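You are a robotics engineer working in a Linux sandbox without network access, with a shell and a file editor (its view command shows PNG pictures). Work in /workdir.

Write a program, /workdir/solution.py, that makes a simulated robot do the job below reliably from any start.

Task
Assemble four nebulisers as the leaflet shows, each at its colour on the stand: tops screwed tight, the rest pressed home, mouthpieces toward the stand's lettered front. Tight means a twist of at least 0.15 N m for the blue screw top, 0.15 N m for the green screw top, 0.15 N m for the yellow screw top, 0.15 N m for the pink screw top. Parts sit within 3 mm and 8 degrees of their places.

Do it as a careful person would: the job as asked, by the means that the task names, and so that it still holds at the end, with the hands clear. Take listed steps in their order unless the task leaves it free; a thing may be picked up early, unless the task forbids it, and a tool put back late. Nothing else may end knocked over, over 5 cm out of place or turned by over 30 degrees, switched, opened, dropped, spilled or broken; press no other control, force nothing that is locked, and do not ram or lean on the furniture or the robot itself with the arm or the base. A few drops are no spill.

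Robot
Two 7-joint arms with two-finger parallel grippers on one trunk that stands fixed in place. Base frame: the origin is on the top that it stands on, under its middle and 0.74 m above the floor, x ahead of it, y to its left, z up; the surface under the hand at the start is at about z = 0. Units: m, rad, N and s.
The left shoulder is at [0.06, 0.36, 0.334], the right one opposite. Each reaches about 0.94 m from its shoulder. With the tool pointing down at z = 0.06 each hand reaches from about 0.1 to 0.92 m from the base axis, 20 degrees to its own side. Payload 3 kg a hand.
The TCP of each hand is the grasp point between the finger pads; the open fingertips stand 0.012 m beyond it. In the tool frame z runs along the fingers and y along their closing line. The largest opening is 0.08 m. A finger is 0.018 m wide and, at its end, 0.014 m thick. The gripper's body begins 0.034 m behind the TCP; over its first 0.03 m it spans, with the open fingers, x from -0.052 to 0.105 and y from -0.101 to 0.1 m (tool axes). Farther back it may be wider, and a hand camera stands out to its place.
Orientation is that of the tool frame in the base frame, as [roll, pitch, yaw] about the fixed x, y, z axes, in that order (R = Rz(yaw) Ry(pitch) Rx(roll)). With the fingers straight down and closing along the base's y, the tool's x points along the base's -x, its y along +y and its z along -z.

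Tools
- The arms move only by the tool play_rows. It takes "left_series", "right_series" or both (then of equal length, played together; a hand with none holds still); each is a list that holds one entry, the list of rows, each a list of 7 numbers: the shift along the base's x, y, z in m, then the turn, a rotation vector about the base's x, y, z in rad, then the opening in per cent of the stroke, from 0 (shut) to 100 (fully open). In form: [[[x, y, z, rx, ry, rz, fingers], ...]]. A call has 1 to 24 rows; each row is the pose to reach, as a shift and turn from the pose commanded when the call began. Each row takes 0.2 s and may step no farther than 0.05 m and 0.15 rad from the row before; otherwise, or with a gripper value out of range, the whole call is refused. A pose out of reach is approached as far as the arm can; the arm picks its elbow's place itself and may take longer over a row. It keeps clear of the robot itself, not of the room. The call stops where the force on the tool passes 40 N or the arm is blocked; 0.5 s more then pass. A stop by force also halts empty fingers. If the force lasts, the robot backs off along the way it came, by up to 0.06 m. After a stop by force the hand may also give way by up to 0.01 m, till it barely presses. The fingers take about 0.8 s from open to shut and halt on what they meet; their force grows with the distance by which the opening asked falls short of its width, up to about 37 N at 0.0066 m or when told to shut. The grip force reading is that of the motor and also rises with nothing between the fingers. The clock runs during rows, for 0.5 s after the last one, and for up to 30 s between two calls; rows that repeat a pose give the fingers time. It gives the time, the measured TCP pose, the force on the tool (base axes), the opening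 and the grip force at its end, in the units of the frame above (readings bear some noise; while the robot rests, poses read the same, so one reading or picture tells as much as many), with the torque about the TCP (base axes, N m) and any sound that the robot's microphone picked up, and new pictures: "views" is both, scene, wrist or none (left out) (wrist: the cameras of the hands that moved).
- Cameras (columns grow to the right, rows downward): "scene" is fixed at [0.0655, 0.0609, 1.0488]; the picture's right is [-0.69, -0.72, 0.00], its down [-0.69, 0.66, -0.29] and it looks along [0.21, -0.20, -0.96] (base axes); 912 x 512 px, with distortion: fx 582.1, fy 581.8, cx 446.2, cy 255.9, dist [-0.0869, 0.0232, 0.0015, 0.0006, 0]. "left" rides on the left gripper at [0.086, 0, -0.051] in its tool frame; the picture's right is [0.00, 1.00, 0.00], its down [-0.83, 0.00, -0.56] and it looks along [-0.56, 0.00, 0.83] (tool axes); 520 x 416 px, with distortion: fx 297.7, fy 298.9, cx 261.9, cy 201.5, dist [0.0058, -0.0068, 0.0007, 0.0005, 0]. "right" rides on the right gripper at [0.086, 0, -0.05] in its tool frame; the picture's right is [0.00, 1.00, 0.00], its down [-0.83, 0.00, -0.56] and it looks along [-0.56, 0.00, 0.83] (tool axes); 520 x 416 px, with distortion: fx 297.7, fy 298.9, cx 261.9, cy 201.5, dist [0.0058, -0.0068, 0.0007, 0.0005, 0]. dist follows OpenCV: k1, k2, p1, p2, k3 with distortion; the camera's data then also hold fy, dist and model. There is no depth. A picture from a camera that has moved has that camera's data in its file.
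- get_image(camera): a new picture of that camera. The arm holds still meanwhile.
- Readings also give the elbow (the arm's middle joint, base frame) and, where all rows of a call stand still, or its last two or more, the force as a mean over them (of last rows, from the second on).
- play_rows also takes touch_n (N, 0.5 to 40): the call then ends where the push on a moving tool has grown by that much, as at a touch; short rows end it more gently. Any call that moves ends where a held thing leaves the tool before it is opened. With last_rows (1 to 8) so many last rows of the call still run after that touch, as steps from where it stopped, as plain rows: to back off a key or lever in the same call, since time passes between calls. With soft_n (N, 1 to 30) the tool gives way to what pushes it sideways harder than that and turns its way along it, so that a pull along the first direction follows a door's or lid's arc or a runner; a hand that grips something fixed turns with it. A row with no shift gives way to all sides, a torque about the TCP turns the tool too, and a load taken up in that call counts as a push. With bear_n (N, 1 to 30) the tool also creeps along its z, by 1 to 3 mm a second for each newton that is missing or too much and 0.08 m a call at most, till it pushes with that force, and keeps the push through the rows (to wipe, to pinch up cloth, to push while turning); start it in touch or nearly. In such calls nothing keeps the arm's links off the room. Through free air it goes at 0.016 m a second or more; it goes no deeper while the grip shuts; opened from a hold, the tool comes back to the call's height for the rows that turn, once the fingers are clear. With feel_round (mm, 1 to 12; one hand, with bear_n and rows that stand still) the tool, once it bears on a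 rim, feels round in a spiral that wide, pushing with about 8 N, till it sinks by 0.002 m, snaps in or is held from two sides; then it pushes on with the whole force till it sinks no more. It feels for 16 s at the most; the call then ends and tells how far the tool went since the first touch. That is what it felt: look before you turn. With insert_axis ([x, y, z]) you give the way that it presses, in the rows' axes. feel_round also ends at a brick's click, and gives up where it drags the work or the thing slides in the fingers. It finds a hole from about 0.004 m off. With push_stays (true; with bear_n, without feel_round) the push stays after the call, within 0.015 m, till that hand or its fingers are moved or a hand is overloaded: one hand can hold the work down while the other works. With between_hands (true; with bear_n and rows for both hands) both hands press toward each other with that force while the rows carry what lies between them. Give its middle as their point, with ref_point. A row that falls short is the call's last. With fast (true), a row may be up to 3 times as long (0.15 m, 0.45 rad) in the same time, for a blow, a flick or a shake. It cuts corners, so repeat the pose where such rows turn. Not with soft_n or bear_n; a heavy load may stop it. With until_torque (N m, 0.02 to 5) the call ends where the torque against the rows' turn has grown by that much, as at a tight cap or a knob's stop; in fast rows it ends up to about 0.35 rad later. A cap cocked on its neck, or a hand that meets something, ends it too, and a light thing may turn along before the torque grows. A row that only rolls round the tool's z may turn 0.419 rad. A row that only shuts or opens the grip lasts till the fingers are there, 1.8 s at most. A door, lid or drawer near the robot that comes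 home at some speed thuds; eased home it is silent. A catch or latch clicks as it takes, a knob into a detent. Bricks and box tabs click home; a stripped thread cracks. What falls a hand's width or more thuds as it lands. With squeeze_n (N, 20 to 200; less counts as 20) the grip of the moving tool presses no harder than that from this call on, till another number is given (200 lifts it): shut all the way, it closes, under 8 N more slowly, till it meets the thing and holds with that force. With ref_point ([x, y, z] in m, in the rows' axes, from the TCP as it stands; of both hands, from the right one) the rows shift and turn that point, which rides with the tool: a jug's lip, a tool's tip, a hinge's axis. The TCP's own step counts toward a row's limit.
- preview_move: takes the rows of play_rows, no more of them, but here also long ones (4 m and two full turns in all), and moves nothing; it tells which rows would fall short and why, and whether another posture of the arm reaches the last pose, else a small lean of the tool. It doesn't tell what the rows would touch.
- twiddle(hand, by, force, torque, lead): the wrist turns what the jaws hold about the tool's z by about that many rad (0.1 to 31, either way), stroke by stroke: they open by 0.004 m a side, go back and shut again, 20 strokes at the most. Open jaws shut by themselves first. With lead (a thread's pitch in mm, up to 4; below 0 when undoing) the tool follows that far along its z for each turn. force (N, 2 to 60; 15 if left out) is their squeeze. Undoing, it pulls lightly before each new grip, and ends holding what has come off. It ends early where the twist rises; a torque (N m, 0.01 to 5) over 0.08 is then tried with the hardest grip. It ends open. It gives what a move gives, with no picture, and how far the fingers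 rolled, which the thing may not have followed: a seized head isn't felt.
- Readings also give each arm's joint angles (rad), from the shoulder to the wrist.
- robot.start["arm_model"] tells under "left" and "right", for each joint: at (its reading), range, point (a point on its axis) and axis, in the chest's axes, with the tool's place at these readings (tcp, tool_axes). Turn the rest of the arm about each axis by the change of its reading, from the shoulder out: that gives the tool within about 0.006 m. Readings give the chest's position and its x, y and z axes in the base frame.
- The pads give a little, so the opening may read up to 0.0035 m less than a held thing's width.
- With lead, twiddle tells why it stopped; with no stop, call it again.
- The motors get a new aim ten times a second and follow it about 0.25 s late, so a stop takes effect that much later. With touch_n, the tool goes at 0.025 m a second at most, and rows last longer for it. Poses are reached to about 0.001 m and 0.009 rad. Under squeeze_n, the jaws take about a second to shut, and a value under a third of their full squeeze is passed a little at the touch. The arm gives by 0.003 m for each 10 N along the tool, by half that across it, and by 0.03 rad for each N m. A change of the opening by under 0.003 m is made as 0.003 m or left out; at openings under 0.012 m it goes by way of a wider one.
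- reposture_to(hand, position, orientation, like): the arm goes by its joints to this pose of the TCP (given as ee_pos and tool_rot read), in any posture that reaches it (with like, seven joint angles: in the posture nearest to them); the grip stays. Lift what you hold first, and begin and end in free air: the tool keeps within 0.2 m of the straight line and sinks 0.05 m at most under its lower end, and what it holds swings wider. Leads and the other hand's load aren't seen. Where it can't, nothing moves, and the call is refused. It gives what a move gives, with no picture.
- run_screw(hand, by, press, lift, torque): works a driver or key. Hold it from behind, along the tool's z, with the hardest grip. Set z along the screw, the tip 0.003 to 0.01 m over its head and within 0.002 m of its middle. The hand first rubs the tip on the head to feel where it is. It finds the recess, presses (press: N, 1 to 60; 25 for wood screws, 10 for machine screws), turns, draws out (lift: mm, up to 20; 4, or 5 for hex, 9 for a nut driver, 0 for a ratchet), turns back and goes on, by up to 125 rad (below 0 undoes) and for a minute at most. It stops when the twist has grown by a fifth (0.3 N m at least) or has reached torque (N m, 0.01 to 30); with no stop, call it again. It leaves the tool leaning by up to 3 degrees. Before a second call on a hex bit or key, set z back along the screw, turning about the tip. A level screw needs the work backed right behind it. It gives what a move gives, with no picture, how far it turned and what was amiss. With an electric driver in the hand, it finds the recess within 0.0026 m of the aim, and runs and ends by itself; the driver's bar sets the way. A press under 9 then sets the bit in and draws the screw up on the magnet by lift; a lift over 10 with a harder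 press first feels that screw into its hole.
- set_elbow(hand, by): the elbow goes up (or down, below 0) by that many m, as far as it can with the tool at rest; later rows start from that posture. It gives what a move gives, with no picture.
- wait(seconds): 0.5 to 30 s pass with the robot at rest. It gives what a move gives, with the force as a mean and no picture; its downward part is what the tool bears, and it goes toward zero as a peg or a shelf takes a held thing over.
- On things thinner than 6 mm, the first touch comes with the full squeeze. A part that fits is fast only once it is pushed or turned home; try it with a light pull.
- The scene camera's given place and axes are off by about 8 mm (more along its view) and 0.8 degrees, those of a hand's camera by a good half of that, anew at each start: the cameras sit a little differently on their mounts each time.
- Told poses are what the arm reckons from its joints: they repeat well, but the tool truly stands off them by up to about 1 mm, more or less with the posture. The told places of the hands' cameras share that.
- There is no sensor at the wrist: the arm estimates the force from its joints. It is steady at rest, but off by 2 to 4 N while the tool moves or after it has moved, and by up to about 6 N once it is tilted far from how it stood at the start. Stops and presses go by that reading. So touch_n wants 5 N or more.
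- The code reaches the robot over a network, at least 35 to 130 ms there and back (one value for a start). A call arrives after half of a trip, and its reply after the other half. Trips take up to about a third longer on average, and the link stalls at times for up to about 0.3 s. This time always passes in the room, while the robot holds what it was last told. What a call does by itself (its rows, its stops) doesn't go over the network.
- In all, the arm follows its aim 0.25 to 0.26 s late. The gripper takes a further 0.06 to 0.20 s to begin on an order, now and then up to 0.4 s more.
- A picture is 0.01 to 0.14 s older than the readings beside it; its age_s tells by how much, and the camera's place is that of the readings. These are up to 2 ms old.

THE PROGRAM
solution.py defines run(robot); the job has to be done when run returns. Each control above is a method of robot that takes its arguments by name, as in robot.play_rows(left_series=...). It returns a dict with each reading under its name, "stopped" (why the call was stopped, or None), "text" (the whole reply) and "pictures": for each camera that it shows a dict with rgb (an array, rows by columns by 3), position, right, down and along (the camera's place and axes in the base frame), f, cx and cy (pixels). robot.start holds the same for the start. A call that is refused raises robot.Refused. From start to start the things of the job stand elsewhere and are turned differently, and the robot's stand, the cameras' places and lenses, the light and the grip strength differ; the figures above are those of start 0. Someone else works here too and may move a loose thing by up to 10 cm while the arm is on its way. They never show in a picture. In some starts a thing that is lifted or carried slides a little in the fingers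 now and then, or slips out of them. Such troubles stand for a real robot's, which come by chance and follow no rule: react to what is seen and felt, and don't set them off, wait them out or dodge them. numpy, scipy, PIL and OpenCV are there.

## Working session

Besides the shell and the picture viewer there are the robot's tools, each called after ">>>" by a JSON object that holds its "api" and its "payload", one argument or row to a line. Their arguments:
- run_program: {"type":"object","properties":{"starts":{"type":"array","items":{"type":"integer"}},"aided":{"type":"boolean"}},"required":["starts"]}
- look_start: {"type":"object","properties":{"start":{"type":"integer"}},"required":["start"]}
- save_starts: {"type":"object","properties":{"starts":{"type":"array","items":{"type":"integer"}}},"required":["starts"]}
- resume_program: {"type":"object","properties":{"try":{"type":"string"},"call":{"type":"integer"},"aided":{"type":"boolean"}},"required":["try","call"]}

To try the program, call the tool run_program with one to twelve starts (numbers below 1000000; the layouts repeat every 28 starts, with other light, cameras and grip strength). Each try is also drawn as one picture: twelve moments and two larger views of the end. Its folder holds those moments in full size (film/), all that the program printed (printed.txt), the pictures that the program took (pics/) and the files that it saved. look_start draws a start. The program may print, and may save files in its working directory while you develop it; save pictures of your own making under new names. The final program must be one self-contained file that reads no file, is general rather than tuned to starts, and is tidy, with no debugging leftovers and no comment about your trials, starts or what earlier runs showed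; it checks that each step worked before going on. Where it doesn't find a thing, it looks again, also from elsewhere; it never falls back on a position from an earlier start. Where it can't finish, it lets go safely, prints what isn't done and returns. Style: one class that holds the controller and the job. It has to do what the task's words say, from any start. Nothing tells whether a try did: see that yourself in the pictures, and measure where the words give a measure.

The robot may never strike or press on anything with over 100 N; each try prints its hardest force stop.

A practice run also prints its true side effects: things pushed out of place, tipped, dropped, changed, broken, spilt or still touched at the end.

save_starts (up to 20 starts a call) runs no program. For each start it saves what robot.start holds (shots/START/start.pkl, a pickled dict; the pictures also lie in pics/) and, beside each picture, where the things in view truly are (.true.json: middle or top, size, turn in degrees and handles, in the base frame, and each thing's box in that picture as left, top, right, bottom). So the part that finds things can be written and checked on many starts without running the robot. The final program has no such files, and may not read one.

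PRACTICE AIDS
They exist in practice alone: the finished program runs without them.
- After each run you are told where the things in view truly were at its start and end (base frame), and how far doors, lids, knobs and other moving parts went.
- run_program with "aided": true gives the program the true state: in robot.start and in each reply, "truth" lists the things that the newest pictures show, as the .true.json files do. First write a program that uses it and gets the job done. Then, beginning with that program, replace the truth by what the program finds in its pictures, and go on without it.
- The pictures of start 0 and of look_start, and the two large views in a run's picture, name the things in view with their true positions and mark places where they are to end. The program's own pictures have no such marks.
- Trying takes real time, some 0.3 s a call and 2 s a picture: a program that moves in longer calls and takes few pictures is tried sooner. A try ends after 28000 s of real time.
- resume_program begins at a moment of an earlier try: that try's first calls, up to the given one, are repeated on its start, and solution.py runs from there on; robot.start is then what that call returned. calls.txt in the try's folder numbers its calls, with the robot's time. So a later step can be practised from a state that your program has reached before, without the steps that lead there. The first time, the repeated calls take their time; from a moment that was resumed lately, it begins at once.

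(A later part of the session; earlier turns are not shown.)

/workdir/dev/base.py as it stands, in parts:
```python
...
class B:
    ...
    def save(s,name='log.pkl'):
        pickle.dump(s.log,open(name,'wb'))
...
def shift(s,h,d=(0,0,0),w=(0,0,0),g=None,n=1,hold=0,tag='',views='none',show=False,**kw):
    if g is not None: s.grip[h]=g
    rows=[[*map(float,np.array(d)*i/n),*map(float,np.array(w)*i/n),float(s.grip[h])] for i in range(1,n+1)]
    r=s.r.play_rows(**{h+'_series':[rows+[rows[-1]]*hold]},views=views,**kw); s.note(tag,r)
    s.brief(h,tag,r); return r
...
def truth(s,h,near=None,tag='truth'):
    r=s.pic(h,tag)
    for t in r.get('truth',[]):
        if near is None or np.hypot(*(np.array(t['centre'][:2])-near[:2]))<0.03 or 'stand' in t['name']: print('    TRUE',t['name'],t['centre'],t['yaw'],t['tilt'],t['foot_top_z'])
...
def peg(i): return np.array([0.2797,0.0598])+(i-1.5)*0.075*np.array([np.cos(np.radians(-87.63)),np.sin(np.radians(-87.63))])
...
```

```bash
cd /workdir; R=$(ls -d runs/* | tail -1); echo $R; cut -c1-150 $R/printed.txt; tail -1 $R/calls.txt
```

```text
runs/007_start1
above right dt 3.2 err [-0.1 -0.3  0.2] [ 0.003   0.0016 -0.0022] q [ 0.28 -0.18  0.15  2.98  0.08  0.35 -1.22] dq [ 0.02 -0.   -0.02  0.   -0.    0. 
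 right t 4.3 err [0.2 0.1 0.1] [0. 0. 0.] F [0.3, -0.2, -0.4] w 0.0521 q [0.297, -0.185, 0.124, 2.976, 0.077, 0.351, -1.223]
 right t 5.9 err [-0.2  0.3  0. ] [-0.009  -0.0036 -0.0022] F [-1.2, 0.0, 1.8] w 0.0521 q [0.407, 0.209, -0.037, 2.922, -0.14, 0.01, -1.058]
 right t 6.7 err [0. 0. 0.] [ 0.007  -0.0006  0.0058] F [0.0, 0.4, 0.3] w 0.0521 q [0.326, 0.209, 0.033, 2.923, -0.131, 0.007, -1.087]
## grip | time: 7.6 | left_ee_pos: [0.4875, 0.462, 0.2648] | left_tool_rot: [-3.141, 0.0, 3.14] | left_contact_force: [-0.5, -0.6, -0.2] | left_mean f
  grip t 7.6 [ 355.  -235.1   35.9] F [-0.1, 0.3, 0.2] T [0.11, -0.11, 0.0] w 0.0359 41.1 
 right t 9.0 err [0.  0.2 0. ] [ 0.002   0.0036 -0.0032] F [-0.2, -0.5, -1.0] w 0.0359 q [0.18, -0.314, 0.271, 2.967, 0.183, 0.489, -1.292]
over right dt 2.1 err [-0.6  0.6 -0.4] [-0.002  -0.0036  0.0038] q [ 0.64  0.17  0.47  2.37 -0.14  0.62 -0.35] dq [ 0.    0.    0.   -0.   -0.01 -0.  
 right t 12.6 err [ 0.9 -0.4  0.4] [ 0.002   0.0076 -0.0032] F [-0.7, -1.5, -0.5] w 0.0359 q [0.714, 0.408, 0.367, 2.353, -0.333, 0.428, -0.209]
 right t 13.4 err [-0.2 -0.2  0.3] [ 0.002  -0.0016 -0.0042] F [-1.6, -1.0, -1.5] w 0.0359 q [0.726, 0.405, 0.358, 2.356, -0.346, 0.424, -0.194]
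## dn0 | time: 14.2 | left_ee_pos: [0.4875, 0.462, 0.2648] | left_tool_rot: [-3.141, 0.0, 3.14] | left_contact_force: [0.1, -0.4, -1.1] | left_torque:
  dn0 t 14.2 [277.7  97.   68.1] F [-0.6, -0.4, -0.1] T [0.09, -0.1, 0.04] w 0.0359 41.2 
## dn1 | time: 14.9 | left_ee_pos: [0.4875, 0.462, 0.2648] | left_tool_rot: [-3.141, 0.0, 3.14] | left_contact_force: [0.0, -0.5, -1.2] | left_torque:
  dn1 t 14.9 [278.   97.   66.9] F [-0.1, 0.1, -0.1] T [0.07, -0.07, 0.01] w 0.0359 41.3 
## dn2 | time: 15.7 | left_ee_pos: [0.4875, 0.462, 0.2648] | left_tool_rot: [-3.141, 0.0, 3.14] | left_contact_force: [0.1, -0.5, -1.1] | left_torque:
  dn2 t 15.7 [277.8  97.1  66. ] F [-0.3, 0.2, 0.1] T [0.12, -0.05, 0.02] w 0.0359 40.8 
## dn3 | time: 16.5 | left_ee_pos: [0.4875, 0.462, 0.2648] | left_tool_rot: [-3.141, 0.0, 3.14] | left_contact_force: [0.1, -0.5, -1.1] | left_torque:
  dn3 t 16.5 [277.8  97.1  65.1] F [1.4, -0.9, 0.9] T [0.18, 0.1, -0.03] w 0.0359 41.2 
## dn4 | time: 17.3 | left_ee_pos: [0.4875, 0.462, 0.2648] | left_tool_rot: [-3.141, 0.0, 3.14] | left_contact_force: [0.0, -0.5, -1.1] | left_torque:
  dn4 t 17.3 [277.7  97.3  64. ] F [0.4, 0.0, 1.9] T [0.15, 0.07, -0.05] w 0.0359 40.8 
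## dn5 | time: 18.0 | left_ee_pos: [0.4875, 0.462, 0.2648] | left_tool_rot: [-3.141, 0.0, 3.14] | left_contact_force: [0.1, -0.5, -1.1] | left_torque:
  dn5 t 18.0 [277.8  97.5  63.1] F [0.2, 0.9, 1.7] T [0.12, 0.05, -0.07] w 0.0359 40.6 
## dn6 | time: 18.8 | left_ee_pos: [0.4875, 0.462, 0.2648] | left_tool_rot: [-3.141, 0.0, 3.14] | left_contact_force: [0.1, -0.4, -1.1] | left_torque:
  dn6 t 18.8 [277.7  97.5  62.2] F [-0.3, 0.5, 1.6] T [0.13, -0.03, -0.05] w 0.0359 41.0 
## dn7 | time: 19.5 | left_ee_pos: [0.4875, 0.462, 0.2648] | left_tool_rot: [-3.141, 0.0, 3.14] | left_contact_force: [0.1, -0.4, -1.1] | left_torque:
  dn7 t 19.5 [277.6  97.4  61.7] F [-0.8, 2.6, 1.7] T [0.2, -0.09, -0.05] w 0.0359 40.9 
## dn8 | time: 20.3 | left_ee_pos: [0.4875, 0.462, 0.2648] | left_tool_rot: [-3.141, 0.0, 3.14] | left_contact_force: [0.0, -0.4, -1.1] | left_torque:
  dn8 t 20.3 [277.5  97.6  59.9] F [-0.2, -0.4, 0.6] T [0.24, -0.11, 0.12] w 0.0359 41.1 
## dn9 | time: 21.1 | left_ee_pos: [0.4875, 0.462, 0.2648] | left_tool_rot: [-3.141, 0.0, 3.14] | left_contact_force: [0.0, -0.4, -1.2] | left_torque:
  dn9 t 21.1 [277.5  97.5  58.9] F [-0.4, 1.1, 0.0] T [0.1, -0.19, 0.04] w 0.0359 40.7 
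## dn10 | time: 21.8 | left_ee_pos: [0.4875, 0.462, 0.2648] | left_tool_rot: [-3.141, 0.0, 3.14] | left_contact_force: [0.1, -0.4, -1.1] | left_torque
  dn10 t 21.8 [277.6  97.5  57.6] F [0.5, -0.1, -1.0] T [0.28, -0.13, -0.08] w 0.0359 41.5 
## dn11 | time: 22.6 | left_ee_pos: [0.4875, 0.462, 0.2648] | left_tool_rot: [-3.141, 0.0, 3.14] | left_contact_force: [0.1, -0.5, -1.2] | left_torque
  dn11 t 22.6 [277.6  97.5  57.7] F [0.5, -0.3, -0.7] T [0.26, -0.1, -0.09] w 0.0359 40.6 
## dn12 | time: 23.3 | left_ee_pos: [0.4875, 0.462, 0.2648] | left_tool_rot: [-3.141, 0.0, 3.14] | left_contact_force: [0.1, -0.4, -1.2] | left_torque
  dn12 t 23.3 [277.6  97.4  56.5] F [0.4, 3.2, 0.7] T [0.25, -0.18, -0.08] w 0.0359 41.4 
## dn13 | time: 24.1 | left_ee_pos: [0.4875, 0.462, 0.2648] | left_tool_rot: [-3.141, 0.0, 3.14] | left_contact_force: [0.1, -0.5, -1.2] | left_torque
  dn13 t 24.1 [277.6  97.5  55.2] F [-0.5, 1.5, -0.5] T [0.08, -0.22, -0.07] w 0.0359 41.3 
## dn14 | time: 24.9 | left_ee_pos: [0.4875, 0.462, 0.2648] | left_tool_rot: [-3.141, 0.0, 3.14] | left_contact_force: [0.1, -0.5, -1.3] | left_torque
  dn14 t 24.9 [277.7  97.6  55.1] F [-0.2, 0.4, 2.6] T [0.09, -0.19, -0.04] w 0.0359 40.7 
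## dn15 | time: 25.6 | left_ee_pos: [0.4874, 0.462, 0.2648] | left_tool_rot: [-3.141, 0.0, 3.14] | left_contact_force: [0.1, -0.5, -1.2] | left_torque
  dn15 t 25.6 [277.7  97.5  55. ] F [-0.6, 1.7, 5.0] T [0.12, -0.17, -0.04] w 0.0359 40.8 
## dn16 | time: 26.4 | left_ee_pos: [0.4875, 0.462, 0.2648] | left_tool_rot: [-3.141, 0.0, 3.14] | left_contact_force: [0.1, -0.4, -1.3] | left_torque
  dn16 t 26.4 [277.8  97.9  55. ] F [-0.6, 0.5, 6.5] T [0.15, -0.17, -0.12] w 0.0359 40.8 
## dn17 | time: 27.1 | left_ee_pos: [0.4874, 0.462, 0.2648] | left_tool_rot: [-3.141, 0.0, 3.14] | left_contact_force: [0.1, -0.5, -1.2] | left_torque
  dn17 t 27.1 [277.8  97.8  54.9] F [-1.3, -0.1, 9.3] T [0.14, -0.14, -0.12] w 0.0359 41.2 
## dn18 | time: 27.9 | left_ee_pos: [0.4874, 0.462, 0.2648] | left_tool_rot: [-3.141, 0.0, 3.14] | left_contact_force: [0.1, -0.4, -1.3] | left_torque
  dn18 t 27.9 [277.8  98.   54.9] F [-1.9, -0.8, 11.9] T [0.09, -0.12, -0.12] w 0.0359 41.0 
## dn19 | time: 28.7 | left_ee_pos: [0.4874, 0.462, 0.2649] | left_tool_rot: [-3.141, 0.0, 3.14] | left_contact_force: [0.0, -0.5, -1.2] | left_torque
  dn19 t 28.7 [277.8  98.   54.8] F [-2.3, -1.9, 14.6] T [0.07, -0.12, -0.12] w 0.0359 40.6 
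## dn20 | time: 29.4 | left_ee_pos: [0.4874, 0.462, 0.2649] | left_tool_rot: [-3.141, 0.0, 3.14] | left_contact_force: [0.0, -0.5, -1.3] | left_torque
  dn20 t 29.4 [277.8  98.   54.8] F [-2.8, -2.6, 16.9] T [0.04, -0.1, -0.11] w 0.0359 40.9 
## dn21 | time: 30.2 | left_ee_pos: [0.4874, 0.462, 0.2649] | left_tool_rot: [-3.141, 0.0, 3.14] | left_contact_force: [0.0, -0.5, -1.2] | left_torque
  dn21 t 30.2 [277.4  97.9  54. ] F [-4.5, -3.2, 19.0] T [-0.02, -0.14, -0.08] w 0.0359 40.4 {'heard': 'snap'}
## dn22 | time: 31.1 | left_ee_pos: [0.4874, 0.462, 0.2649] | left_tool_rot: [-3.141, 0.0, 3.14] | left_contact_force: [0.0, -0.5, -1.2] | left_torque
  dn22 t 31.1 [277.4  98.   54. ] F [-4.4, -3.7, 21.0] T [-0.02, -0.16, -0.09] w 0.0359 41.3 
## dn23 | time: 31.8 | left_ee_pos: [0.4874, 0.462, 0.2649] | left_tool_rot: [-3.141, 0.0, 3.14] | left_contact_force: [0.0, -0.5, -1.2] | left_torque
  dn23 t 31.8 [277.4  98.   53.9] F [-4.6, -4.6, 23.9] T [-0.02, -0.13, -0.1] w 0.0359 41.1 
## dn24 | time: 32.6 | left_ee_pos: [0.4874, 0.462, 0.2649] | left_tool_rot: [-3.141, 0.0, 3.14] | left_contact_force: [0.0, -0.5, -1.2] | left_torque
  dn24 t 32.6 [277.4  98.   53.9] F [-5.4, -5.4, 26.7] T [-0.04, -0.14, -0.11] w 0.0359 41.2 
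## dn25 | time: 33.3 | left_ee_pos: [0.4874, 0.462, 0.2649] | left_tool_rot: [-3.141, 0.0, 3.14] | left_contact_force: [0.0, -0.5, -1.3] | left_torque
  dn25 t 33.3 [277.4  98.   53.9] F [-5.7, -6.3, 29.1] T [-0.04, -0.13, -0.1] w 0.0359 41.3 
## relax | time: 34.1 | left_ee_pos: [0.4874, 0.462, 0.2648] | left_tool_rot: [-3.141, 0.0, 3.14] | left_contact_force: [0.0, -0.4, -1.2] | left_torqu
  relax t 34.1 [277.4  98.   53.9] F [-3.0, -1.0, 13.5] T [0.09, -0.21, -0.09] w 0.0359 40.8 
##  | time: 35.7 | left_ee_pos: [0.4875, 0.462, 0.2648] | left_tool_rot: [-3.141, 0.0, 3.14] | left_contact_force: [-0.1, -0.5, -1.2] | left_mean forc
   t 35.7 [277.4  98.   53.9] F [-1.6, 0.6, 0.9] T [0.06, -0.31, -0.09] w 0.0521 0.1 
 right t 36.8 err [-0.5 -1.  -5.3] [-0.003  -0.0016  0.0048] F [-1.4, -0.6, -0.9] w 0.0521 q [0.665, 0.288, 0.436, 2.374, -0.25, 0.522, -0.271]
    TRUE nebuliser stand [0.277, 0.06, 0.017] -88.0 0 [0.0, 0.035]
    TRUE green nebuliser cup [0.277, 0.098, 0.043] -90.0 0 [0.022, 0.063]
above right dt 3.5 err [-0.5 -0.3  0.1] [-0.003  -0.0004 -0.0032] q [ 0.95 -0.49 -1.22  2.98 -0.98  0.57 -0.91] dq [-0.03  0.03  0.04  0.01  0.04 -0.0
 right t 41.2 err [0.1 0.1 0. ] [ 0.     0.002 -0.   ] F [-1.4, 1.3, -0.4] w 0.0401 q [0.918, -0.468, -1.18, 2.985, -0.939, 0.548, -0.927]
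 right t 43.9 err [ 0.1  0.2 -0.1] [0.007  0.0006 0.0068] F [0.5, -0.9, 0.0] w 0.0401 q [0.583, 0.168, -0.321, 2.936, 0.915, 0.075, -2.225]
 right t 44.6 err [-0.1  0.1 -0.4] [-0.002   0.0016 -0.0022] F [0.7, -1.3, 1.0] w 0.0401 q [0.607, 0.169, -0.346, 2.939, 0.885, 0.072, -2.185]
## grip | time: 45.8 | left_ee_pos: [0.4875, 0.462, 0.2648] | left_tool_rot: [-3.141, 0.0, 3.14] | left_contact_force: [-0.1, -0.8, -0.5] | left_mean 
  grip t 45.8 [ 355.  -355.1   45.9] F [-1.7, 0.4, 1.6] T [0.1, -0.21, -0.06] w 0.012 40.7 
 right t 48.3 err [1.1 0.4 0.5] [ 0.002   0.0036 -0.0022] F [-0.6, -1.2, -0.9] w 0.012 q [0.576, -0.476, -0.74, 3.016, -0.599, 0.578, -1.154]
over right dt 3.5 err [-0.5  0.3 -0.4] [-0.002  -0.0016 -0.0022] q [ 0.77  0.16  0.35  2.37 -0.1   0.62 -0.38] dq [ 0.02  0.   -0.01 -0.    0.    0.  
 right t 52.9 err [ 0.5 -0.1  0.6] [-0.     -0.0016 -0.0022] F [-1.0, 1.3, 0.5] w 0.012 q [0.808, 0.29, 0.298, 2.374, -0.18, 0.497, -0.316]
 right t 53.7 err [ 0.2 -0.3 -0.7] [-0.002  -0.0016  0.0068] F [0.4, -0.8, 0.3] w 0.012 q [0.808, 0.291, 0.298, 2.374, -0.183, 0.496, -0.323]
## dn0 | time: 54.5 | left_ee_pos: [0.4875, 0.4621, 0.2648] | left_tool_rot: [-3.141, 0.0, 3.14] | left_contact_force: [-1.2, -1.5, 0.8] | left_torque
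  dn0 t 54.5 [278.2  96.9 107.3] F [0.0, -0.7, 0.1] T [0.04, -0.06, -0.15] w 0.012 40.5 
## dn1 | time: 55.2 | left_ee_pos: [0.4875, 0.4621, 0.2648] | left_tool_rot: [-3.141, 0.0, 3.14] | left_contact_force: [-1.2, -1.5, 0.8] | left_torque
  dn1 t 55.2 [278.2  96.9 105.7] F [0.1, 0.3, 0.0] T [0.01, -0.04, -0.16] w 0.012 40.9 
## dn2 | time: 56.0 | left_ee_pos: [0.4875, 0.4621, 0.2648] | left_tool_rot: [-3.141, 0.0, 3.14] | left_contact_force: [-1.1, -1.5, 0.7] | left_torque
  dn2 t 56.0 [278.4  97.1 104.8] F [-0.1, -0.7, 0.7] T [0.15, -0.08, -0.11] w 0.012 40.6 
## dn3 | time: 56.8 | left_ee_pos: [0.4875, 0.4621, 0.2648] | left_tool_rot: [-3.141, 0.0, 3.14] | left_contact_force: [-1.1, -1.5, 0.7] | left_torque
  dn3 t 56.8 [278.5  96.8 103.4] F [-0.3, 0.0, -0.9] T [0.04, -0.08, -0.02] w 0.012 40.4 
## dn4 | time: 57.5 | left_ee_pos: [0.4875, 0.4621, 0.2648] | left_tool_rot: [-3.141, 0.0, 3.14] | left_contact_force: [-1.1, -1.5, 0.8] | left_torque
  dn4 t 57.5 [278.3  96.9 102.3] F [-0.9, -0.1, 0.4] T [0.1, -0.16, 0.01] w 0.012 41.0 
## dn5 | time: 58.3 | left_ee_pos: [0.4875, 0.4621, 0.2648] | left_tool_rot: [-3.141, 0.0, 3.14] | left_contact_force: [-1.2, -1.5, 0.8] | left_torque
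  dn5 t 58.3 [278.3  96.5 101.4] F [0.0, 0.6, -0.7] T [0.04, -0.07, -0.03] w 0.012 41.0 
## dn6 | time: 59.0 | left_ee_pos: [0.4875, 0.4621, 0.2648] | left_tool_rot: [-3.141, 0.0, 3.14] | left_contact_force: [-1.2, -1.4, 0.8] | left_torque
  dn6 t 59.0 [278.4  96.6 100.3] F [-1.0, 0.0, 0.9] T [0.06, -0.15, 0.02] w 0.012 40.9 
## dn7 | time: 59.8 | left_ee_pos: [0.4875, 0.4621, 0.2648] | left_tool_rot: [-3.141, 0.0, 3.14] | left_contact_force: [-1.2, -1.5, 0.8] | left_torque
  dn7 t 59.8 [278.2  96.6  99.3] F [0.6, -0.5, 0.8] T [0.09, 0.04, 0.05] w 0.012 40.8 
## dn8 | time: 60.5 | left_ee_pos: [0.4875, 0.4621, 0.2648] | left_tool_rot: [-3.141, 0.0, 3.14] | left_contact_force: [-1.2, -1.5, 0.8] | left_torque
  dn8 t 60.5 [278.2  96.5  99.3] F [0.6, -0.5, 0.9] T [0.09, 0.04, 0.06] w 0.012 40.5 
## dn9 | time: 61.3 | left_ee_pos: [0.4875, 0.462, 0.2648] | left_tool_rot: [-3.141, 0.0, 3.14] | left_contact_force: [-1.2, -1.5, 0.8] | left_torque:
  dn9 t 61.3 [278.4  96.8  97.7] F [0.1, -0.7, 0.4] T [0.12, 0.02, 0.04] w 0.012 41.0 
## dn10 | time: 62.1 | left_ee_pos: [0.4875, 0.4621, 0.2648] | left_tool_rot: [-3.141, 0.0, 3.14] | left_contact_force: [-1.2, -1.4, 0.7] | left_torqu
  dn10 t 62.1 [278.4  96.7  96.7] F [0.2, -0.2, 1.2] T [0.0, 0.01, 0.02] w 0.012 40.9 
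## dn11 | time: 62.8 | left_ee_pos: [0.4875, 0.4621, 0.2648] | left_tool_rot: [-3.141, 0.0, 3.14] | left_contact_force: [-1.2, -1.5, 0.8] | left_torqu
  dn11 t 62.8 [278.2  96.8  95.6] F [-0.3, -0.2, 1.2] T [-0.03, -0.01, 0.04] w 0.012 41.5 
## dn12 | time: 63.6 | left_ee_pos: [0.4875, 0.4621, 0.2648] | left_tool_rot: [-3.141, 0.0, 3.14] | left_contact_force: [-1.2, -1.5, 0.8] | left_torqu
  dn12 t 63.6 [278.2  97.   94.7] F [-0.6, 0.3, 1.3] T [0.02, -0.01, -0.03] w 0.012 41.3 
## dn13 | time: 64.3 | left_ee_pos: [0.4875, 0.4621, 0.2648] | left_tool_rot: [-3.141, 0.0, 3.14] | left_contact_force: [-1.2, -1.5, 0.8] | left_torqu
  dn13 t 64.3 [278.3  97.   93.5] F [-0.7, -0.2, 1.2] T [0.11, -0.1, -0.06] w 0.012 41.1 
## dn14 | time: 65.1 | left_ee_pos: [0.4875, 0.4621, 0.2648] | left_tool_rot: [-3.141, 0.0, 3.14] | left_contact_force: [-1.1, -1.5, 0.8] | left_torqu
  dn14 t 65.1 [278.2  97.   92.6] F [-0.8, -0.4, 0.0] T [0.1, -0.09, -0.03] w 0.012 40.8 
## dn15 | time: 65.9 | left_ee_pos: [0.4875, 0.4621, 0.2648] | left_tool_rot: [-3.141, 0.0, 3.14] | left_contact_force: [-1.2, -1.5, 0.8] | left_torqu
  dn15 t 65.9 [278.3  96.8  91.4] F [-1.1, 0.0, -0.1] T [0.02, -0.16, 0.03] w 0.012 41.0 
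## dn16 | time: 66.6 | left_ee_pos: [0.4875, 0.4621, 0.2648] | left_tool_rot: [-3.141, 0.0, 3.14] | left_contact_force: [-1.2, -1.5, 0.7] | left_torqu
  dn16 t 66.6 [278.2  96.9  90.3] F [-1.6, 0.4, -0.8] T [0.06, -0.2, -0.02] w 0.012 41.1 
## dn17 | time: 67.4 | left_ee_pos: [0.4875, 0.4621, 0.2648] | left_tool_rot: [-3.141, 0.0, 3.14] | left_contact_force: [-1.1, -1.5, 0.8] | left_torqu
  dn17 t 67.4 [277.9  97.1  89.2] F [-1.1, 0.3, -0.3] T [0.05, -0.14, -0.05] w 0.012 40.5 
## dn18 | time: 68.2 | left_ee_pos: [0.4875, 0.4621, 0.2648] | left_tool_rot: [-3.141, 0.0, 3.14] | left_contact_force: [-1.2, -1.5, 0.7] | left_torqu
  dn18 t 68.2 [277.9  97.   88.4] F [-0.3, 0.9, -0.3] T [0.01, -0.05, -0.13] w 0.012 40.7 
## dn19 | time: 68.9 | left_ee_pos: [0.4875, 0.4621, 0.2648] | left_tool_rot: [-3.141, 0.0, 3.14] | left_contact_force: [-1.2, -1.5, 0.7] | left_torqu
  dn19 t 68.9 [278.   97.   88.4] F [-0.2, 0.9, -0.2] T [0.01, -0.04, -0.13] w 0.012 40.8 
## dn20 | time: 69.7 | left_ee_pos: [0.4875, 0.462, 0.2648] | left_tool_rot: [-3.141, 0.0, 3.14] | left_contact_force: [-1.2, -1.5, 0.7] | left_torque
  dn20 t 69.7 [278.1  97.1  86.7] F [-0.5, -0.5, 0.3] T [0.21, -0.11, -0.05] w 0.012 40.9 
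## dn21 | time: 70.5 | left_ee_pos: [0.4875, 0.4621, 0.2648] | left_tool_rot: [-3.141, 0.0, 3.14] | left_contact_force: [-1.2, -1.5, 0.7] | left_torqu
  dn21 t 70.5 [278.1  97.1  85.6] F [-0.4, -0.7, -0.2] T [0.2, 0.01, -0.05] w 0.012 40.6 
## dn22 | time: 71.2 | left_ee_pos: [0.4875, 0.4621, 0.2648] | left_tool_rot: [-3.141, 0.0, 3.14] | left_contact_force: [-1.2, -1.5, 0.7] | left_torqu
  dn22 t 71.2 [278.2  97.1  84.5] F [-0.6, 0.2, -0.6] T [0.14, -0.05, -0.06] w 0.012 40.6 
## dn23 | time: 72.1 | left_ee_pos: [0.4875, 0.4621, 0.2648] | left_tool_rot: [-3.141, 0.0, 3.14] | left_contact_force: [-1.2, -1.5, 0.7] | left_torqu
  dn23 t 72.1 [277.9  97.2  83.5] F [-0.6, 1.4, 0.5] T [0.11, -0.13, -0.13] w 0.012 40.4 
## dn24 | time: 72.9 | left_ee_pos: [0.4875, 0.4621, 0.2648] | left_tool_rot: [-3.141, 0.0, 3.14] | left_contact_force: [-1.1, -1.5, 0.8] | left_torqu
  dn24 t 72.9 [278.1  97.3  82.4] F [-1.0, -0.1, 1.1] T [0.12, -0.17, -0.07] w 0.012 40.8 
## dn25 | time: 73.6 | left_ee_pos: [0.4875, 0.4621, 0.2648] | left_tool_rot: [-3.141, 0.0, 3.14] | left_contact_force: [-1.2, -1.6, 0.7] | left_torqu
  dn25 t 73.6 [278.1  97.4  82.1] F [-1.3, -0.4, 2.8] T [0.19, -0.19, -0.04] w 0.012 41.3 
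## dn26 | time: 74.4 | left_ee_pos: [0.4875, 0.4621, 0.2648] | left_tool_rot: [-3.141, 0.0, 3.14] | left_contact_force: [-1.1, -1.5, 0.8] | left_torqu
  dn26 t 74.4 [278.1  97.5  82.1] F [-1.3, -0.7, 3.8] T [0.16, -0.18, -0.04] w 0.012 41.3 
## dn27 | time: 75.1 | left_ee_pos: [0.4875, 0.4621, 0.2648] | left_tool_rot: [-3.141, 0.0, 3.14] | left_contact_force: [-1.1, -1.5, 0.8] | left_torqu
  dn27 t 75.1 [278.1  97.5  82.1] F [-1.9, -1.8, 6.3] T [0.16, -0.2, -0.05] w 0.012 40.9 
## dn28 | time: 75.9 | left_ee_pos: [0.4875, 0.4621, 0.2649] | left_tool_rot: [-3.141, 0.0, 3.14] | left_contact_force: [-1.1, -1.5, 0.7] | left_torqu
  dn28 t 75.9 [278.1  97.6  82.1] F [-2.2, -2.6, 8.8] T [0.13, -0.17, -0.05] w 0.012 41.1 
## dn29 | time: 76.7 | left_ee_pos: [0.4875, 0.4621, 0.2649] | left_tool_rot: [-3.141, 0.0, 3.14] | left_contact_force: [-1.1, -1.5, 0.8] | left_torqu
  dn29 t 76.7 [278.1  97.6  82.1] F [-2.8, -3.9, 11.5] T [0.14, -0.16, -0.05] w 0.012 40.9 
## dn30 | time: 77.4 | left_ee_pos: [0.4875, 0.4621, 0.2649] | left_tool_rot: [-3.141, 0.0, 3.14] | left_contact_force: [-1.1, -1.5, 0.8] | left_torqu
  dn30 t 77.4 [278.2  97.8  82.1] F [-3.3, -4.5, 13.8] T [0.11, -0.15, -0.04] w 0.012 40.9 
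## dn31 | time: 78.2 | left_ee_pos: [0.4875, 0.4621, 0.2649] | left_tool_rot: [-3.141, 0.0, 3.14] | left_contact_force: [-1.1, -1.5, 0.8] | left_torqu
  dn31 t 78.2 [278.2  97.7  82.1] F [-3.1, -3.0, 15.5] T [0.1, -0.1, -0.06] w 0.012 41.0 
    TRUE nebuliser stand [0.277, 0.06, 0.017] -88.0 0 [0.0, 0.035]
    TRUE jet cone [0.278, 0.098, 0.059] -89.0 0 [0.04, 0.078]
    TRUE green nebuliser cup [0.277, 0.098, 0.043] -90.0 0 [0.022, 0.063]
## relax | time: 79.1 | left_ee_pos: [0.4875, 0.4621, 0.2649] | left_tool_rot: [-3.141, 0.0, 3.14] | left_contact_force: [-1.2, -1.6, 0.8] | left_torq
  relax t 79.1 [278.2  97.7  82. ] F [-2.3, -1.1, 10.6] T [0.15, -0.15, -0.05] w 0.012 41.0 
##  | time: 80.7 | left_ee_pos: [0.4875, 0.4621, 0.2648] | left_tool_rot: [-3.141, 0.0, 3.14] | left_contact_force: [-1.2, -1.5, 0.8] | left_mean forc
   t 80.7 [278.   97.5  82.1] F [0.2, -1.2, 0.8] T [0.27, -0.07, 0.07] w 0.0399 0.0 
 right t 81.5 err [ 0.2 -0.6 -3.3] [ 0.007  -0.0016 -0.0022] F [-1.2, 1.4, -0.9] w 0.0399 q [0.792, 0.267, 0.316, 2.382, -0.166, 0.504, -0.326]
    TRUE nebuliser stand [0.277, 0.06, 0.017] -88.0 0 [0.0, 0.035]
    TRUE jet cone [0.278, 0.098, 0.059] -89.0 0 [0.04, 0.078]
    TRUE green nebuliser cup [0.277, 0.098, 0.043] -90.0 0 [0.022, 0.063]
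##  | time: 82.7 | left_ee_pos: [0.4875, 0.4621, 0.2648] | left_tool_rot: [-3.141, 0.0, 3.14] | left_contact_force: [-1.3, -1.7, 0.7] | left_mean forc
   t 82.7 [278.4  96.8 116.6] F [-1.4, 1.6, -0.6] T [0.06, -0.15, -0.05] w 0.0 32.0 
## push0 | time: 83.5 | left_ee_pos: [0.4875, 0.462, 0.2648] | left_tool_rot: [-3.141, 0.0, 3.14] | left_contact_force: [-1.7, -1.8, 0.6] | left_torqu
  push0 t 83.5 [277.5  96.7  91.7] F [-1.7, 0.6, 0.9] T [0.04, -0.14, -0.02] w 0.0 31.9 
## push1 | time: 84.2 | left_ee_pos: [0.4875, 0.462, 0.2648] | left_tool_rot: [-3.141, 0.0, 3.14] | left_contact_force: [-1.7, -1.8, 0.6] | left_torqu
  push1 t 84.2 [278.3  96.8  90.5] F [-1.3, 0.6, 0.5] T [0.05, -0.1, -0.08] w 0.0 31.8 
## push2 | time: 85.0 | left_ee_pos: [0.4875, 0.4621, 0.2648] | left_tool_rot: [-3.141, 0.0, 3.14] | left_contact_force: [-1.7, -1.8, 0.6] | left_torq
  push2 t 85.0 [278.3  97.   90.4] F [-1.2, -0.2, 3.2] T [0.1, -0.08, -0.09] w 0.0 31.4 
## push3 | time: 85.8 | left_ee_pos: [0.4875, 0.4621, 0.2648] | left_tool_rot: [-3.141, 0.0, 3.14] | left_contact_force: [-1.7, -1.8, 0.6] | left_torq
  push3 t 85.8 [278.3  97.1  90.3] F [-1.7, -1.4, 6.5] T [0.07, -0.05, -0.11] w 0.0 31.8 
## push4 | time: 86.5 | left_ee_pos: [0.4875, 0.4621, 0.2649] | left_tool_rot: [-3.141, 0.0, 3.14] | left_contact_force: [-1.7, -1.7, 0.6] | left_torq
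  push4 t 86.5 [278.3  97.1  90.3] F [-2.4, -2.5, 9.1] T [0.05, -0.05, -0.11] w 0.0 31.4 
## push5 | time: 87.3 | left_ee_pos: [0.4875, 0.462, 0.2649] | left_tool_rot: [-3.141, 0.0, 3.14] | left_contact_force: [-1.7, -1.7, 0.6] | left_torqu
  push5 t 87.3 [278.4  97.2  90.3] F [-2.9, -3.5, 11.8] T [0.03, -0.04, -0.11] w 0.0 32.0 
## push6 | time: 88.0 | left_ee_pos: [0.4875, 0.4621, 0.2649] | left_tool_rot: [-3.141, 0.0, 3.14] | left_contact_force: [-1.7, -1.8, 0.6] | left_torq
  push6 t 88.0 [278.4  97.3  90.3] F [-3.2, -4.4, 14.1] T [0.05, -0.03, -0.11] w 0.0 32.1 
## push7 | time: 88.8 | left_ee_pos: [0.4875, 0.462, 0.2649] | left_tool_rot: [-3.141, 0.0, 3.14] | left_contact_force: [-1.6, -1.7, 0.6] | left_torqu
  push7 t 88.8 [278.4  97.4  90.2] F [-3.8, -5.5, 16.7] T [0.02, -0.04, -0.12] w 0.0 31.6 
## push8 | time: 89.5 | left_ee_pos: [0.4875, 0.4621, 0.2649] | left_tool_rot: [-3.141, 0.0, 3.14] | left_contact_force: [-1.7, -1.7, 0.6] | left_torq
  push8 t 89.5 [278.5  97.6  90.2] F [-4.1, -5.9, 18.6] T [-0.01, -0.03, -0.13] w 0.0 32.1 
## push9 | time: 90.3 | left_ee_pos: [0.4874, 0.4621, 0.2649] | left_tool_rot: [-3.141, 0.0, 3.14] | left_contact_force: [-1.7, -1.7, 0.6] | left_torq
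  push9 t 90.3 [278.4  97.3  90.1] F [-5.3, -5.6, 20.9] T [-0.02, -0.09, -0.12] w 0.0 31.1 
## push10 | time: 91.1 | left_ee_pos: [0.4874, 0.462, 0.2649] | left_tool_rot: [-3.141, 0.0, 3.14] | left_contact_force: [-1.7, -1.7, 0.6] | left_torq
  push10 t 91.1 [278.4  97.4  90.2] F [-5.4, -7.1, 21.6] T [-0.06, -0.08, -0.12] w 0.0 32.2 
## push11 | time: 91.8 | left_ee_pos: [0.4874, 0.4621, 0.265] | left_tool_rot: [-3.141, 0.0, 3.14] | left_contact_force: [-1.7, -1.8, 0.6] | left_torq
  push11 t 91.8 [278.4  97.5  90.2] F [-6.0, -6.7, 26.0] T [-0.03, -0.1, -0.13] w 0.0 31.8 
## push12 | time: 92.6 | left_ee_pos: [0.4874, 0.462, 0.265] | left_tool_rot: [-3.141, 0.0, 3.14] | left_contact_force: [-1.7, -1.7, 0.6] | left_torqu
  push12 t 92.6 [278.5  97.6  90.2] F [-6.7, -9.8, 29.2] T [-0.1, -0.08, -0.14] w 0.0 31.8 
 right t 93.9 err [ -0.4  -0.6 -10.6] [-0.      0.0006  0.0038] F [-0.7, -1.2, -1.2] w 0.0479 q [0.782, 0.264, 0.328, 2.377, -0.169, 0.522, -0.328]
    TRUE nebuliser stand [0.277, 0.06, 0.017] -88.0 0 [0.0, 0.035]
    TRUE jet cone [0.278, 0.098, 0.059] -90.0 0 [0.04, 0.078]
    TRUE green nebuliser cup [0.277, 0.098, 0.043] -90.0 0 [0.022, 0.063]
above right dt 2.4 err [-0.3 -0.4  0. ] [ 0.003   0.0036 -0.0022] q [ 0.19 -0.04 -0.02  2.81 -0.    0.38 -1.4 ] dq [-0.02 -0.    0.02 -0.    0.01  0. 
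 right t 97.2 err [ 0.1  0.4 -0.1] [0. 0. 0.] F [-0.7, 1.6, 0.5] w 0.0479 q [0.171, -0.042, 0.003, 2.805, 0.009, 0.382, -1.403]
 right t 98.8 err [-0.1  0.3  0.2] [ 0.001  -0.0036 -0.0022] F [-1.3, 0.8, -0.2] w 0.0479 q [0.168, 0.269, 0.005, 2.765, 0.0, 0.105, -1.396]
 right t 99.6 err [-0.5  0.4 -0.1] [-0.007  -0.0036  0.0068] F [-0.8, 0.4, -0.2] w 0.0479 q [0.194, 0.271, -0.019, 2.765, -0.017, 0.106, -1.384]
## grip | time: 100.7 | left_ee_pos: [0.4875, 0.4621, 0.2648] | left_tool_rot: [-3.141, 0.0, 3.14] | left_contact_force: [-0.9, -2.1, -0.9] | left_mea
  grip t 100.7 [ 429.6 -294.6   36.9] F [-0.9, 0.2, -0.2] T [0.22, -0.24, -0.17] w 0.0209 41.1 
 right t 101.9 err [ 0.5 -1.2  0.1] [ 0.004   0.0016 -0.0012] F [-0.3, -0.8, 0.2] w 0.0209 q [0.171, -0.145, -0.002, 2.801, 0.005, 0.485, -1.403]
over right dt 2.3 err [-0.3  0.   0.3] [-0.      0.0006  0.0038] q [ 0.64  0.17  0.47  2.37 -0.14  0.62 -0.35] dq [ 0.   -0.    0.    0.    0.   -0.  
 right t 105.5 err [-0.   0.5 -0.6] [-0.003   0.0004 -0.0052] F [0.6, -1.2, 0.9] w 0.0209 q [0.691, 0.325, 0.407, 2.365, -0.271, 0.494, -0.248]
 right t 106.3 err [ 0.1 -0.8  0.2] [ 0.005  -0.0004  0.0028] F [-0.5, 0.0, 0.2] w 0.0209 q [0.682, 0.318, 0.412, 2.375, -0.267, 0.483, -0.262]
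## dn0 | time: 107.0 | left_ee_pos: [0.4875, 0.4621, 0.2648] | left_tool_rot: [-3.141, 0.0, 3.14] | left_contact_force: [-0.6, -1.6, -0.7] | left_torq
  dn0 t 107.0 [278.1  96.7 101. ] F [-0.1, -0.5, 0.6] T [0.07, 0.08, -0.05] w 0.0209 41.0 
## dn1 | time: 107.8 | left_ee_pos: [0.4875, 0.4621, 0.2648] | left_tool_rot: [-3.141, 0.0, 3.14] | left_contact_force: [-0.6, -1.6, -0.8] | left_torq
  dn1 t 107.8 [278.3  96.6 100. ] F [-0.1, 0.5, 1.3] T [0.09, 0.06, -0.01] w 0.0209 41.2 
## dn2 | time: 108.6 | left_ee_pos: [0.4875, 0.4621, 0.2648] | left_tool_rot: [-3.141, 0.0, 3.14] | left_contact_force: [-0.5, -1.6, -0.7] | left_torq
  dn2 t 108.6 [278.   96.7  98.9] F [0.0, 0.8, 0.2] T [0.03, 0.04, -0.01] w 0.0209 41.0 
## dn3 | time: 109.3 | left_ee_pos: [0.4875, 0.4621, 0.2648] | left_tool_rot: [-3.141, 0.0, 3.14] | left_contact_force: [-0.6, -1.6, -0.7] | left_torq
  dn3 t 109.3 [278.1  96.6  97.8] F [0.1, 0.9, 0.2] T [0.03, 0.1, 0.04] w 0.0209 40.6 
## dn4 | time: 110.1 | left_ee_pos: [0.4875, 0.4621, 0.2648] | left_tool_rot: [-3.141, 0.0, 3.14] | left_contact_force: [-0.6, -1.7, -0.7] | left_torq
  dn4 t 110.1 [278.1  96.6  96.8] F [-0.1, 0.2, -0.1] T [0.07, 0.04, -0.01] w 0.0209 41.0 
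## dn5 | time: 110.8 | left_ee_pos: [0.4875, 0.462, 0.2648] | left_tool_rot: [-3.141, 0.0, 3.14] | left_contact_force: [-0.6, -1.6, -0.7] | left_torqu
  dn5 t 110.8 [278.2  96.7  95.6] F [1.1, -0.3, 0.1] T [0.08, 0.13, 0.04] w 0.0209 40.9 
## dn6 | time: 111.6 | left_ee_pos: [0.4875, 0.4621, 0.2648] | left_tool_rot: [-3.141, 0.0, 3.14] | left_contact_force: [-0.6, -1.6, -0.8] | left_torq
  dn6 t 111.6 [278.2  96.7  95.7] F [0.9, -0.2, 0.2] T [0.07, 0.11, 0.04] w 0.0209 41.4 
## dn7 | time: 112.4 | left_ee_pos: [0.4875, 0.4621, 0.2648] | left_tool_rot: [-3.141, 0.0, 3.14] | left_contact_force: [-0.6, -1.6, -0.7] | left_torq
  dn7 t 112.4 [277.9  96.6  94.3] F [-0.8, -0.8, 1.0] T [0.16, -0.17, -0.01] w 0.0209 41.0 
## dn8 | time: 113.1 | left_ee_pos: [0.4875, 0.4621, 0.2648] | left_tool_rot: [-3.141, 0.0, 3.14] | left_contact_force: [-0.6, -1.6, -0.8] | left_torq
  dn8 t 113.1 [278.1  96.8  93.2] F [-0.7, 0.2, 0.8] T [0.16, -0.11, -0.03] w 0.0209 40.9 
## dn9 | time: 113.9 | left_ee_pos: [0.4875, 0.4621, 0.2648] | left_tool_rot: [-3.141, 0.0, 3.14] | left_contact_force: [-0.6, -1.6, -0.8] | left_torq
  dn9 t 113.9 [278.1  96.8  91.9] F [-0.4, -0.1, 1.0] T [0.25, -0.09, -0.03] w 0.0209 41.4 
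## dn10 | time: 114.6 | left_ee_pos: [0.4875, 0.4621, 0.2648] | left_tool_rot: [-3.141, 0.0, 3.14] | left_contact_force: [-0.7, -1.6, -0.9] | left_tor
  dn10 t 114.6 [277.8  96.7  91. ] F [-1.7, 0.2, 0.4] T [0.19, -0.18, -0.01] w 0.0209 41.2 
## dn11 | time: 115.4 | left_ee_pos: [0.4875, 0.4621, 0.2648] | left_tool_rot: [-3.141, 0.0, 3.14] | left_contact_force: [-0.6, -1.6, -0.8] | left_tor
  dn11 t 115.4 [277.4  97.2  90.8] F [-2.9, 1.5, 2.0] T [0.16, -0.2, 0.0] w 0.0209 41.0 
## dn12 | time: 116.2 | left_ee_pos: [0.4875, 0.4621, 0.2648] | left_tool_rot: [-3.141, 0.0, 3.14] | left_contact_force: [-0.7, -1.6, -0.8] | left_tor
  dn12 t 116.2 [277.4  97.2  90.8] F [-3.7, 1.9, 2.3] T [0.16, -0.21, 0.0] w 0.0209 41.0 
## dn13 | time: 116.9 | left_ee_pos: [0.4875, 0.4621, 0.2648] | left_tool_rot: [-3.141, 0.0, 3.14] | left_contact_force: [-0.7, -1.6, -0.9] | left_tor
  dn13 t 116.9 [277.6  97.5  90.7] F [-5.8, -0.8, 5.5] T [0.08, -0.23, 0.0] w 0.0209 40.7 
## dn14 | time: 117.7 | left_ee_pos: [0.4875, 0.4621, 0.2649] | left_tool_rot: [-3.141, 0.0, 3.14] | left_contact_force: [-0.6, -1.6, -0.9] | left_tor
  dn14 t 117.7 [277.5  97.5  90.7] F [-5.8, 1.3, 7.2] T [0.09, -0.22, -0.02] w 0.0209 40.7 
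## dn15 | time: 118.5 | left_ee_pos: [0.4875, 0.4621, 0.2649] | left_tool_rot: [-3.141, 0.0, 3.14] | left_contact_force: [-0.6, -1.6, -0.9] | left_tor
  dn15 t 118.5 [277.6  97.5  90.7] F [-6.3, 0.5, 9.8] T [0.07, -0.23, -0.01] w 0.0209 41.6 
## dn16 | time: 119.2 | left_ee_pos: [0.4875, 0.4621, 0.2649] | left_tool_rot: [-3.141, 0.0, 3.14] | left_contact_force: [-0.6, -1.6, -0.8] | left_tor
  dn16 t 119.2 [277.6  97.6  90.7] F [-7.0, -0.4, 12.3] T [0.03, -0.24, -0.02] w 0.0209 41.5 
    TRUE nebuliser stand [0.277, 0.06, 0.017] -88.0 0 [0.0, 0.035]
    TRUE jet cone [0.278, 0.098, 0.059] -89.0 0 [0.04, 0.078]
    TRUE green nebuliser cup [0.277, 0.098, 0.043] -90.0 0 [0.022, 0.063]
    TRUE green screw top [0.277, 0.098, 0.076] -90.0 0 [0.056, 0.096]
128 119.3 s get_image
```

```bash
cd /workdir; sed -i 's/s.note(tag,r)$/s.note(tag,r,False)/; s/views=views,\*\*kw); s.note(tag,r)/views=views,**kw); s.note(tag,r,False)/' dev/base.py; grep -n "s.note(tag" dev/base.py; cat > dev/e5.py <<'E'
def run(robot):
    b=B(robot); h='right'; b.grip[h]=0
    P=peg(1)
    b.shift(h,(0,0,0.002))
    for k in range(5):
        for j in range(3):
            r=b.shift(h,w=(0,0,-1.0),n=5,bear_n=6,until_torque=0.3,tag='turn')
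            b.truth(h,P)
            if r['stopped']: break
        if r['stopped']: break
        b.shift(h,g=45); b.shift(h,w=(0,0,3.0),n=9); b.shift(h,g=0,tag='regrip')
    b.save()
E
cat dev/base.py dev/e5.py > solution.py
```

```text
28:            s.note(tag,r,show or bool(r['stopped']))
83:    s.note(tag,r,bool(r['stopped'])); p1,R1=s.pose(h)
93:    r=s.r.play_rows(**{h+'_series':[rows+[rows[-1]]*hold]},views=views,**kw); s.note(tag,r,False)
```

>>> {"api": "resume_program", "payload": {
  "try": "007_start1",
  "call": 127,
  "aided": true
}}

```text
start 1: the program ran to its end; ended at 141 s after 21 calls; force stops 0; side effects: neb top green is still touched; picture: runs/008_start1/film.png
truly, at the start (base frame, m): nebuliser stand middle [0.277, 0.06, 0.017], turned -88.0 degrees; jet cone middle [0.193, -0.297, 0.019], turned -142.0 degrees; jet cone middle [0.28, 0.455, 0.023], turned -90.0 degrees; jet cone middle [0.355, -0.355, 0.023], turned -90.0 degrees; jet cone middle [0.355, 0.335, 0.023], turned -90.0 degrees; blue nebuliser cup middle [0.355, 0.395, 0.025], turned -90.0 degrees; blue screw top middle [0.43, 0.395, 0.024], turned -90.0 degrees; blue valve chamber middle [0.43, -0.175, 0.024], turned -90.0 degrees; blue mouthpiece middle [0.273, 0.335, 0.03], turned -90.0 degrees; green nebuliser cup middle [0.355, -0.235, 0.025], turned -90.0 degrees; green screw top middle [0.43, -0.295, 0.024], turned -90.0 degrees; green valve chamber middle [0.355, 0.275, 0.024], turned -90.0 degrees; green mouthpiece middle [0.268, -0.174, 0.017], turned 43.0 degrees; yellow nebuliser cup middle [0.43, 0.335, 0.025], turned -90.0 degrees; yellow screw top middle [0.28, 0.395, 0.024], turned -90.0 degrees; yellow valve chamber middle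 [0.355, -0.175, 0.024], turned -90.0 degrees
truly, at the end (base frame, m): nebuliser stand middle [0.277, 0.06, 0.017], turned -88.0 degrees; jet cone middle [0.193, -0.297, 0.019], turned -142.0 degrees; jet cone middle [0.28, 0.455, 0.023], turned -90.0 degrees; jet cone middle [0.355, 0.335, 0.023], turned -90.0 degrees; blue nebuliser cup middle [0.355, 0.395, 0.025], turned -90.0 degrees; blue screw top middle [0.43, 0.395, 0.024], turned -90.0 degrees; blue valve chamber middle [0.43, -0.175, 0.024], turned -90.0 degrees; blue mouthpiece middle [0.273, 0.335, 0.03], turned -90.0 degrees; green nebuliser cup middle [0.278, 0.098, 0.043], turned -92.0 degrees; green screw top middle [0.278, 0.098, 0.072], turned -84.0 degrees; green valve chamber middle [0.355, 0.275, 0.024], turned -90.0 degrees; yellow nebuliser cup middle [0.43, 0.335, 0.025], turned -90.0 degrees; yellow screw top middle [0.28, 0.395, 0.024], turned -90.0 degrees; yellow infant mask middle [0.43, -0.355, 0.027], turned -90.0 degrees; pink valve chamber middle [0.28, 0.275, 0.024], turned -90.0 degrees; pink infant mask middle [0.43, 0.455, 0.027], turned -90.0 degrees
buliser stand [0.277, 0.06, 0.017] -88.0 0 [0.0, 0.035]
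    TRUE jet cone [0.278, 0.098, 0.059] -89.0 0 [0.04, 0.078]
    TRUE green nebuliser cup [0.277, 0.098, 0.043] -90.0 0 [0.022, 0.063]
    TRUE green screw top [0.277, 0.098, 0.074] 98.0 0 [0.054, 0.094]
   t 126.2 [277.5  97.5  88.7] F [-0.5, 0.0, -0.5] T [-0.04, -0.13, 0.0] w 0.0359 0.1 
   t 128.7 [278.3  96.7  86.7] F [-1.2, -1.1, -1.2] T [0.33, -0.31, -0.09] w 0.0359 0.1 
  regrip t 129.8 [277.5  97.2  86.9] F [-2.5, 0.4, -0.6] T [0.16, -0.13, 0.04] w 0.0217 40.4 
  turn t 131.4 [277.1  97.5  86. ] F [-4.1, -1.7, 6.4] T [0.01, 0.01, -0.09] w 0.0217 40.8 
    TRUE nebuliser stand [0.277, 0.06, 0.017] -88.0 0 [0.0, 0.035]
    TRUE jet cone [0.278, 0.098, 0.059] -89.0 0 [0.04, 0.078]
    TRUE green nebuliser cup [0.277, 0.098, 0.043] -90.0 0 [0.022, 0.063]
    TRUE green screw top [0.278, 0.098, 0.074] 41.0 0 [0.053, 0.094]
  turn t 133.4 [277.1  97.6  85.5] F [-5.5, -0.6, 6.2] T [0.11, -0.19, -0.06] w 0.0217 41.1 
    TRUE nebuliser stand [0.277, 0.06, 0.017] -88.0 0 [0.0, 0.035]
    TRUE jet cone [0.278, 0.098, 0.059] -89.0 0 [0.04, 0.078]
    TRUE green nebuliser cup [0.277, 0.098, 0.043] -90.0 0 [0.022, 0.063]
    TRUE green screw top [0.278, 0.098, 0.073] -17.0 0 [0.053, 0.093]
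  turn t 135.2 [277.5  98.2  84.9] F [-3.9, 0.0, 3.9] T [-0.01, -0.1, 0.06] w 0.0217 41.4 
    TRUE nebuliser stand [0.277, 0.06, 0.017] -88.0 0 [0.0, 0.035]
    TRUE jet cone [0.278, 0.098, 0.059] -90.0 0 [0.04, 0.078]
    TRUE green nebuliser cup [0.277, 0.098, 0.043] -91.0 0 [0.022, 0.063]
    TRUE green screw top [0.278, 0.098, 0.072] -74.0 0 [0.052, 0.092]
   t 136.7 [277.6  98.2  84.9] F [-2.3, -0.7, 0.2] T [0.07, -0.26, 0.02] w 0.0355 0.1 
   t 139.1 [278.5  96.6  82.8] F [-0.9, -0.7, 0.3] T [0.28, -0.07, -0.13] w 0.0355 0.1 
  regrip t 140.1 [278.   97.   84.7] F [-4.2, -2.7, 6.6] T [0.22, -0.15, -0.22] w 0.022 40.8 
  turn t 141.1 [277.8  96.9  84.7] F [-1.5, -0.7, -0.6] T [0.25, -0.15, 0.05] w 0.022 41.1 {'stopped': 'stopped in row 3 (right hand): the torque grew by the amount asked; the commanded pose is now the measured one', 'stopped in row 3 (right hand)': 'the torque grew by the amount asked; the commanded pose is now the measured one'}
    TRUE nebuliser stand [0.277, 0.06, 0.017] -88.0 0 [0.0, 0.035]
    TRUE jet cone [0.278, 0.098, 0.059] -91.0 0 [0.04, 0.078]
    TRUE green nebuliser cup [0.278, 0.098, 0.043] -92.0 0 [0.022, 0.063]
    TRUE green screw top [0.278, 0.098, 0.072] -84.0 0 [0.052, 0.092]
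```

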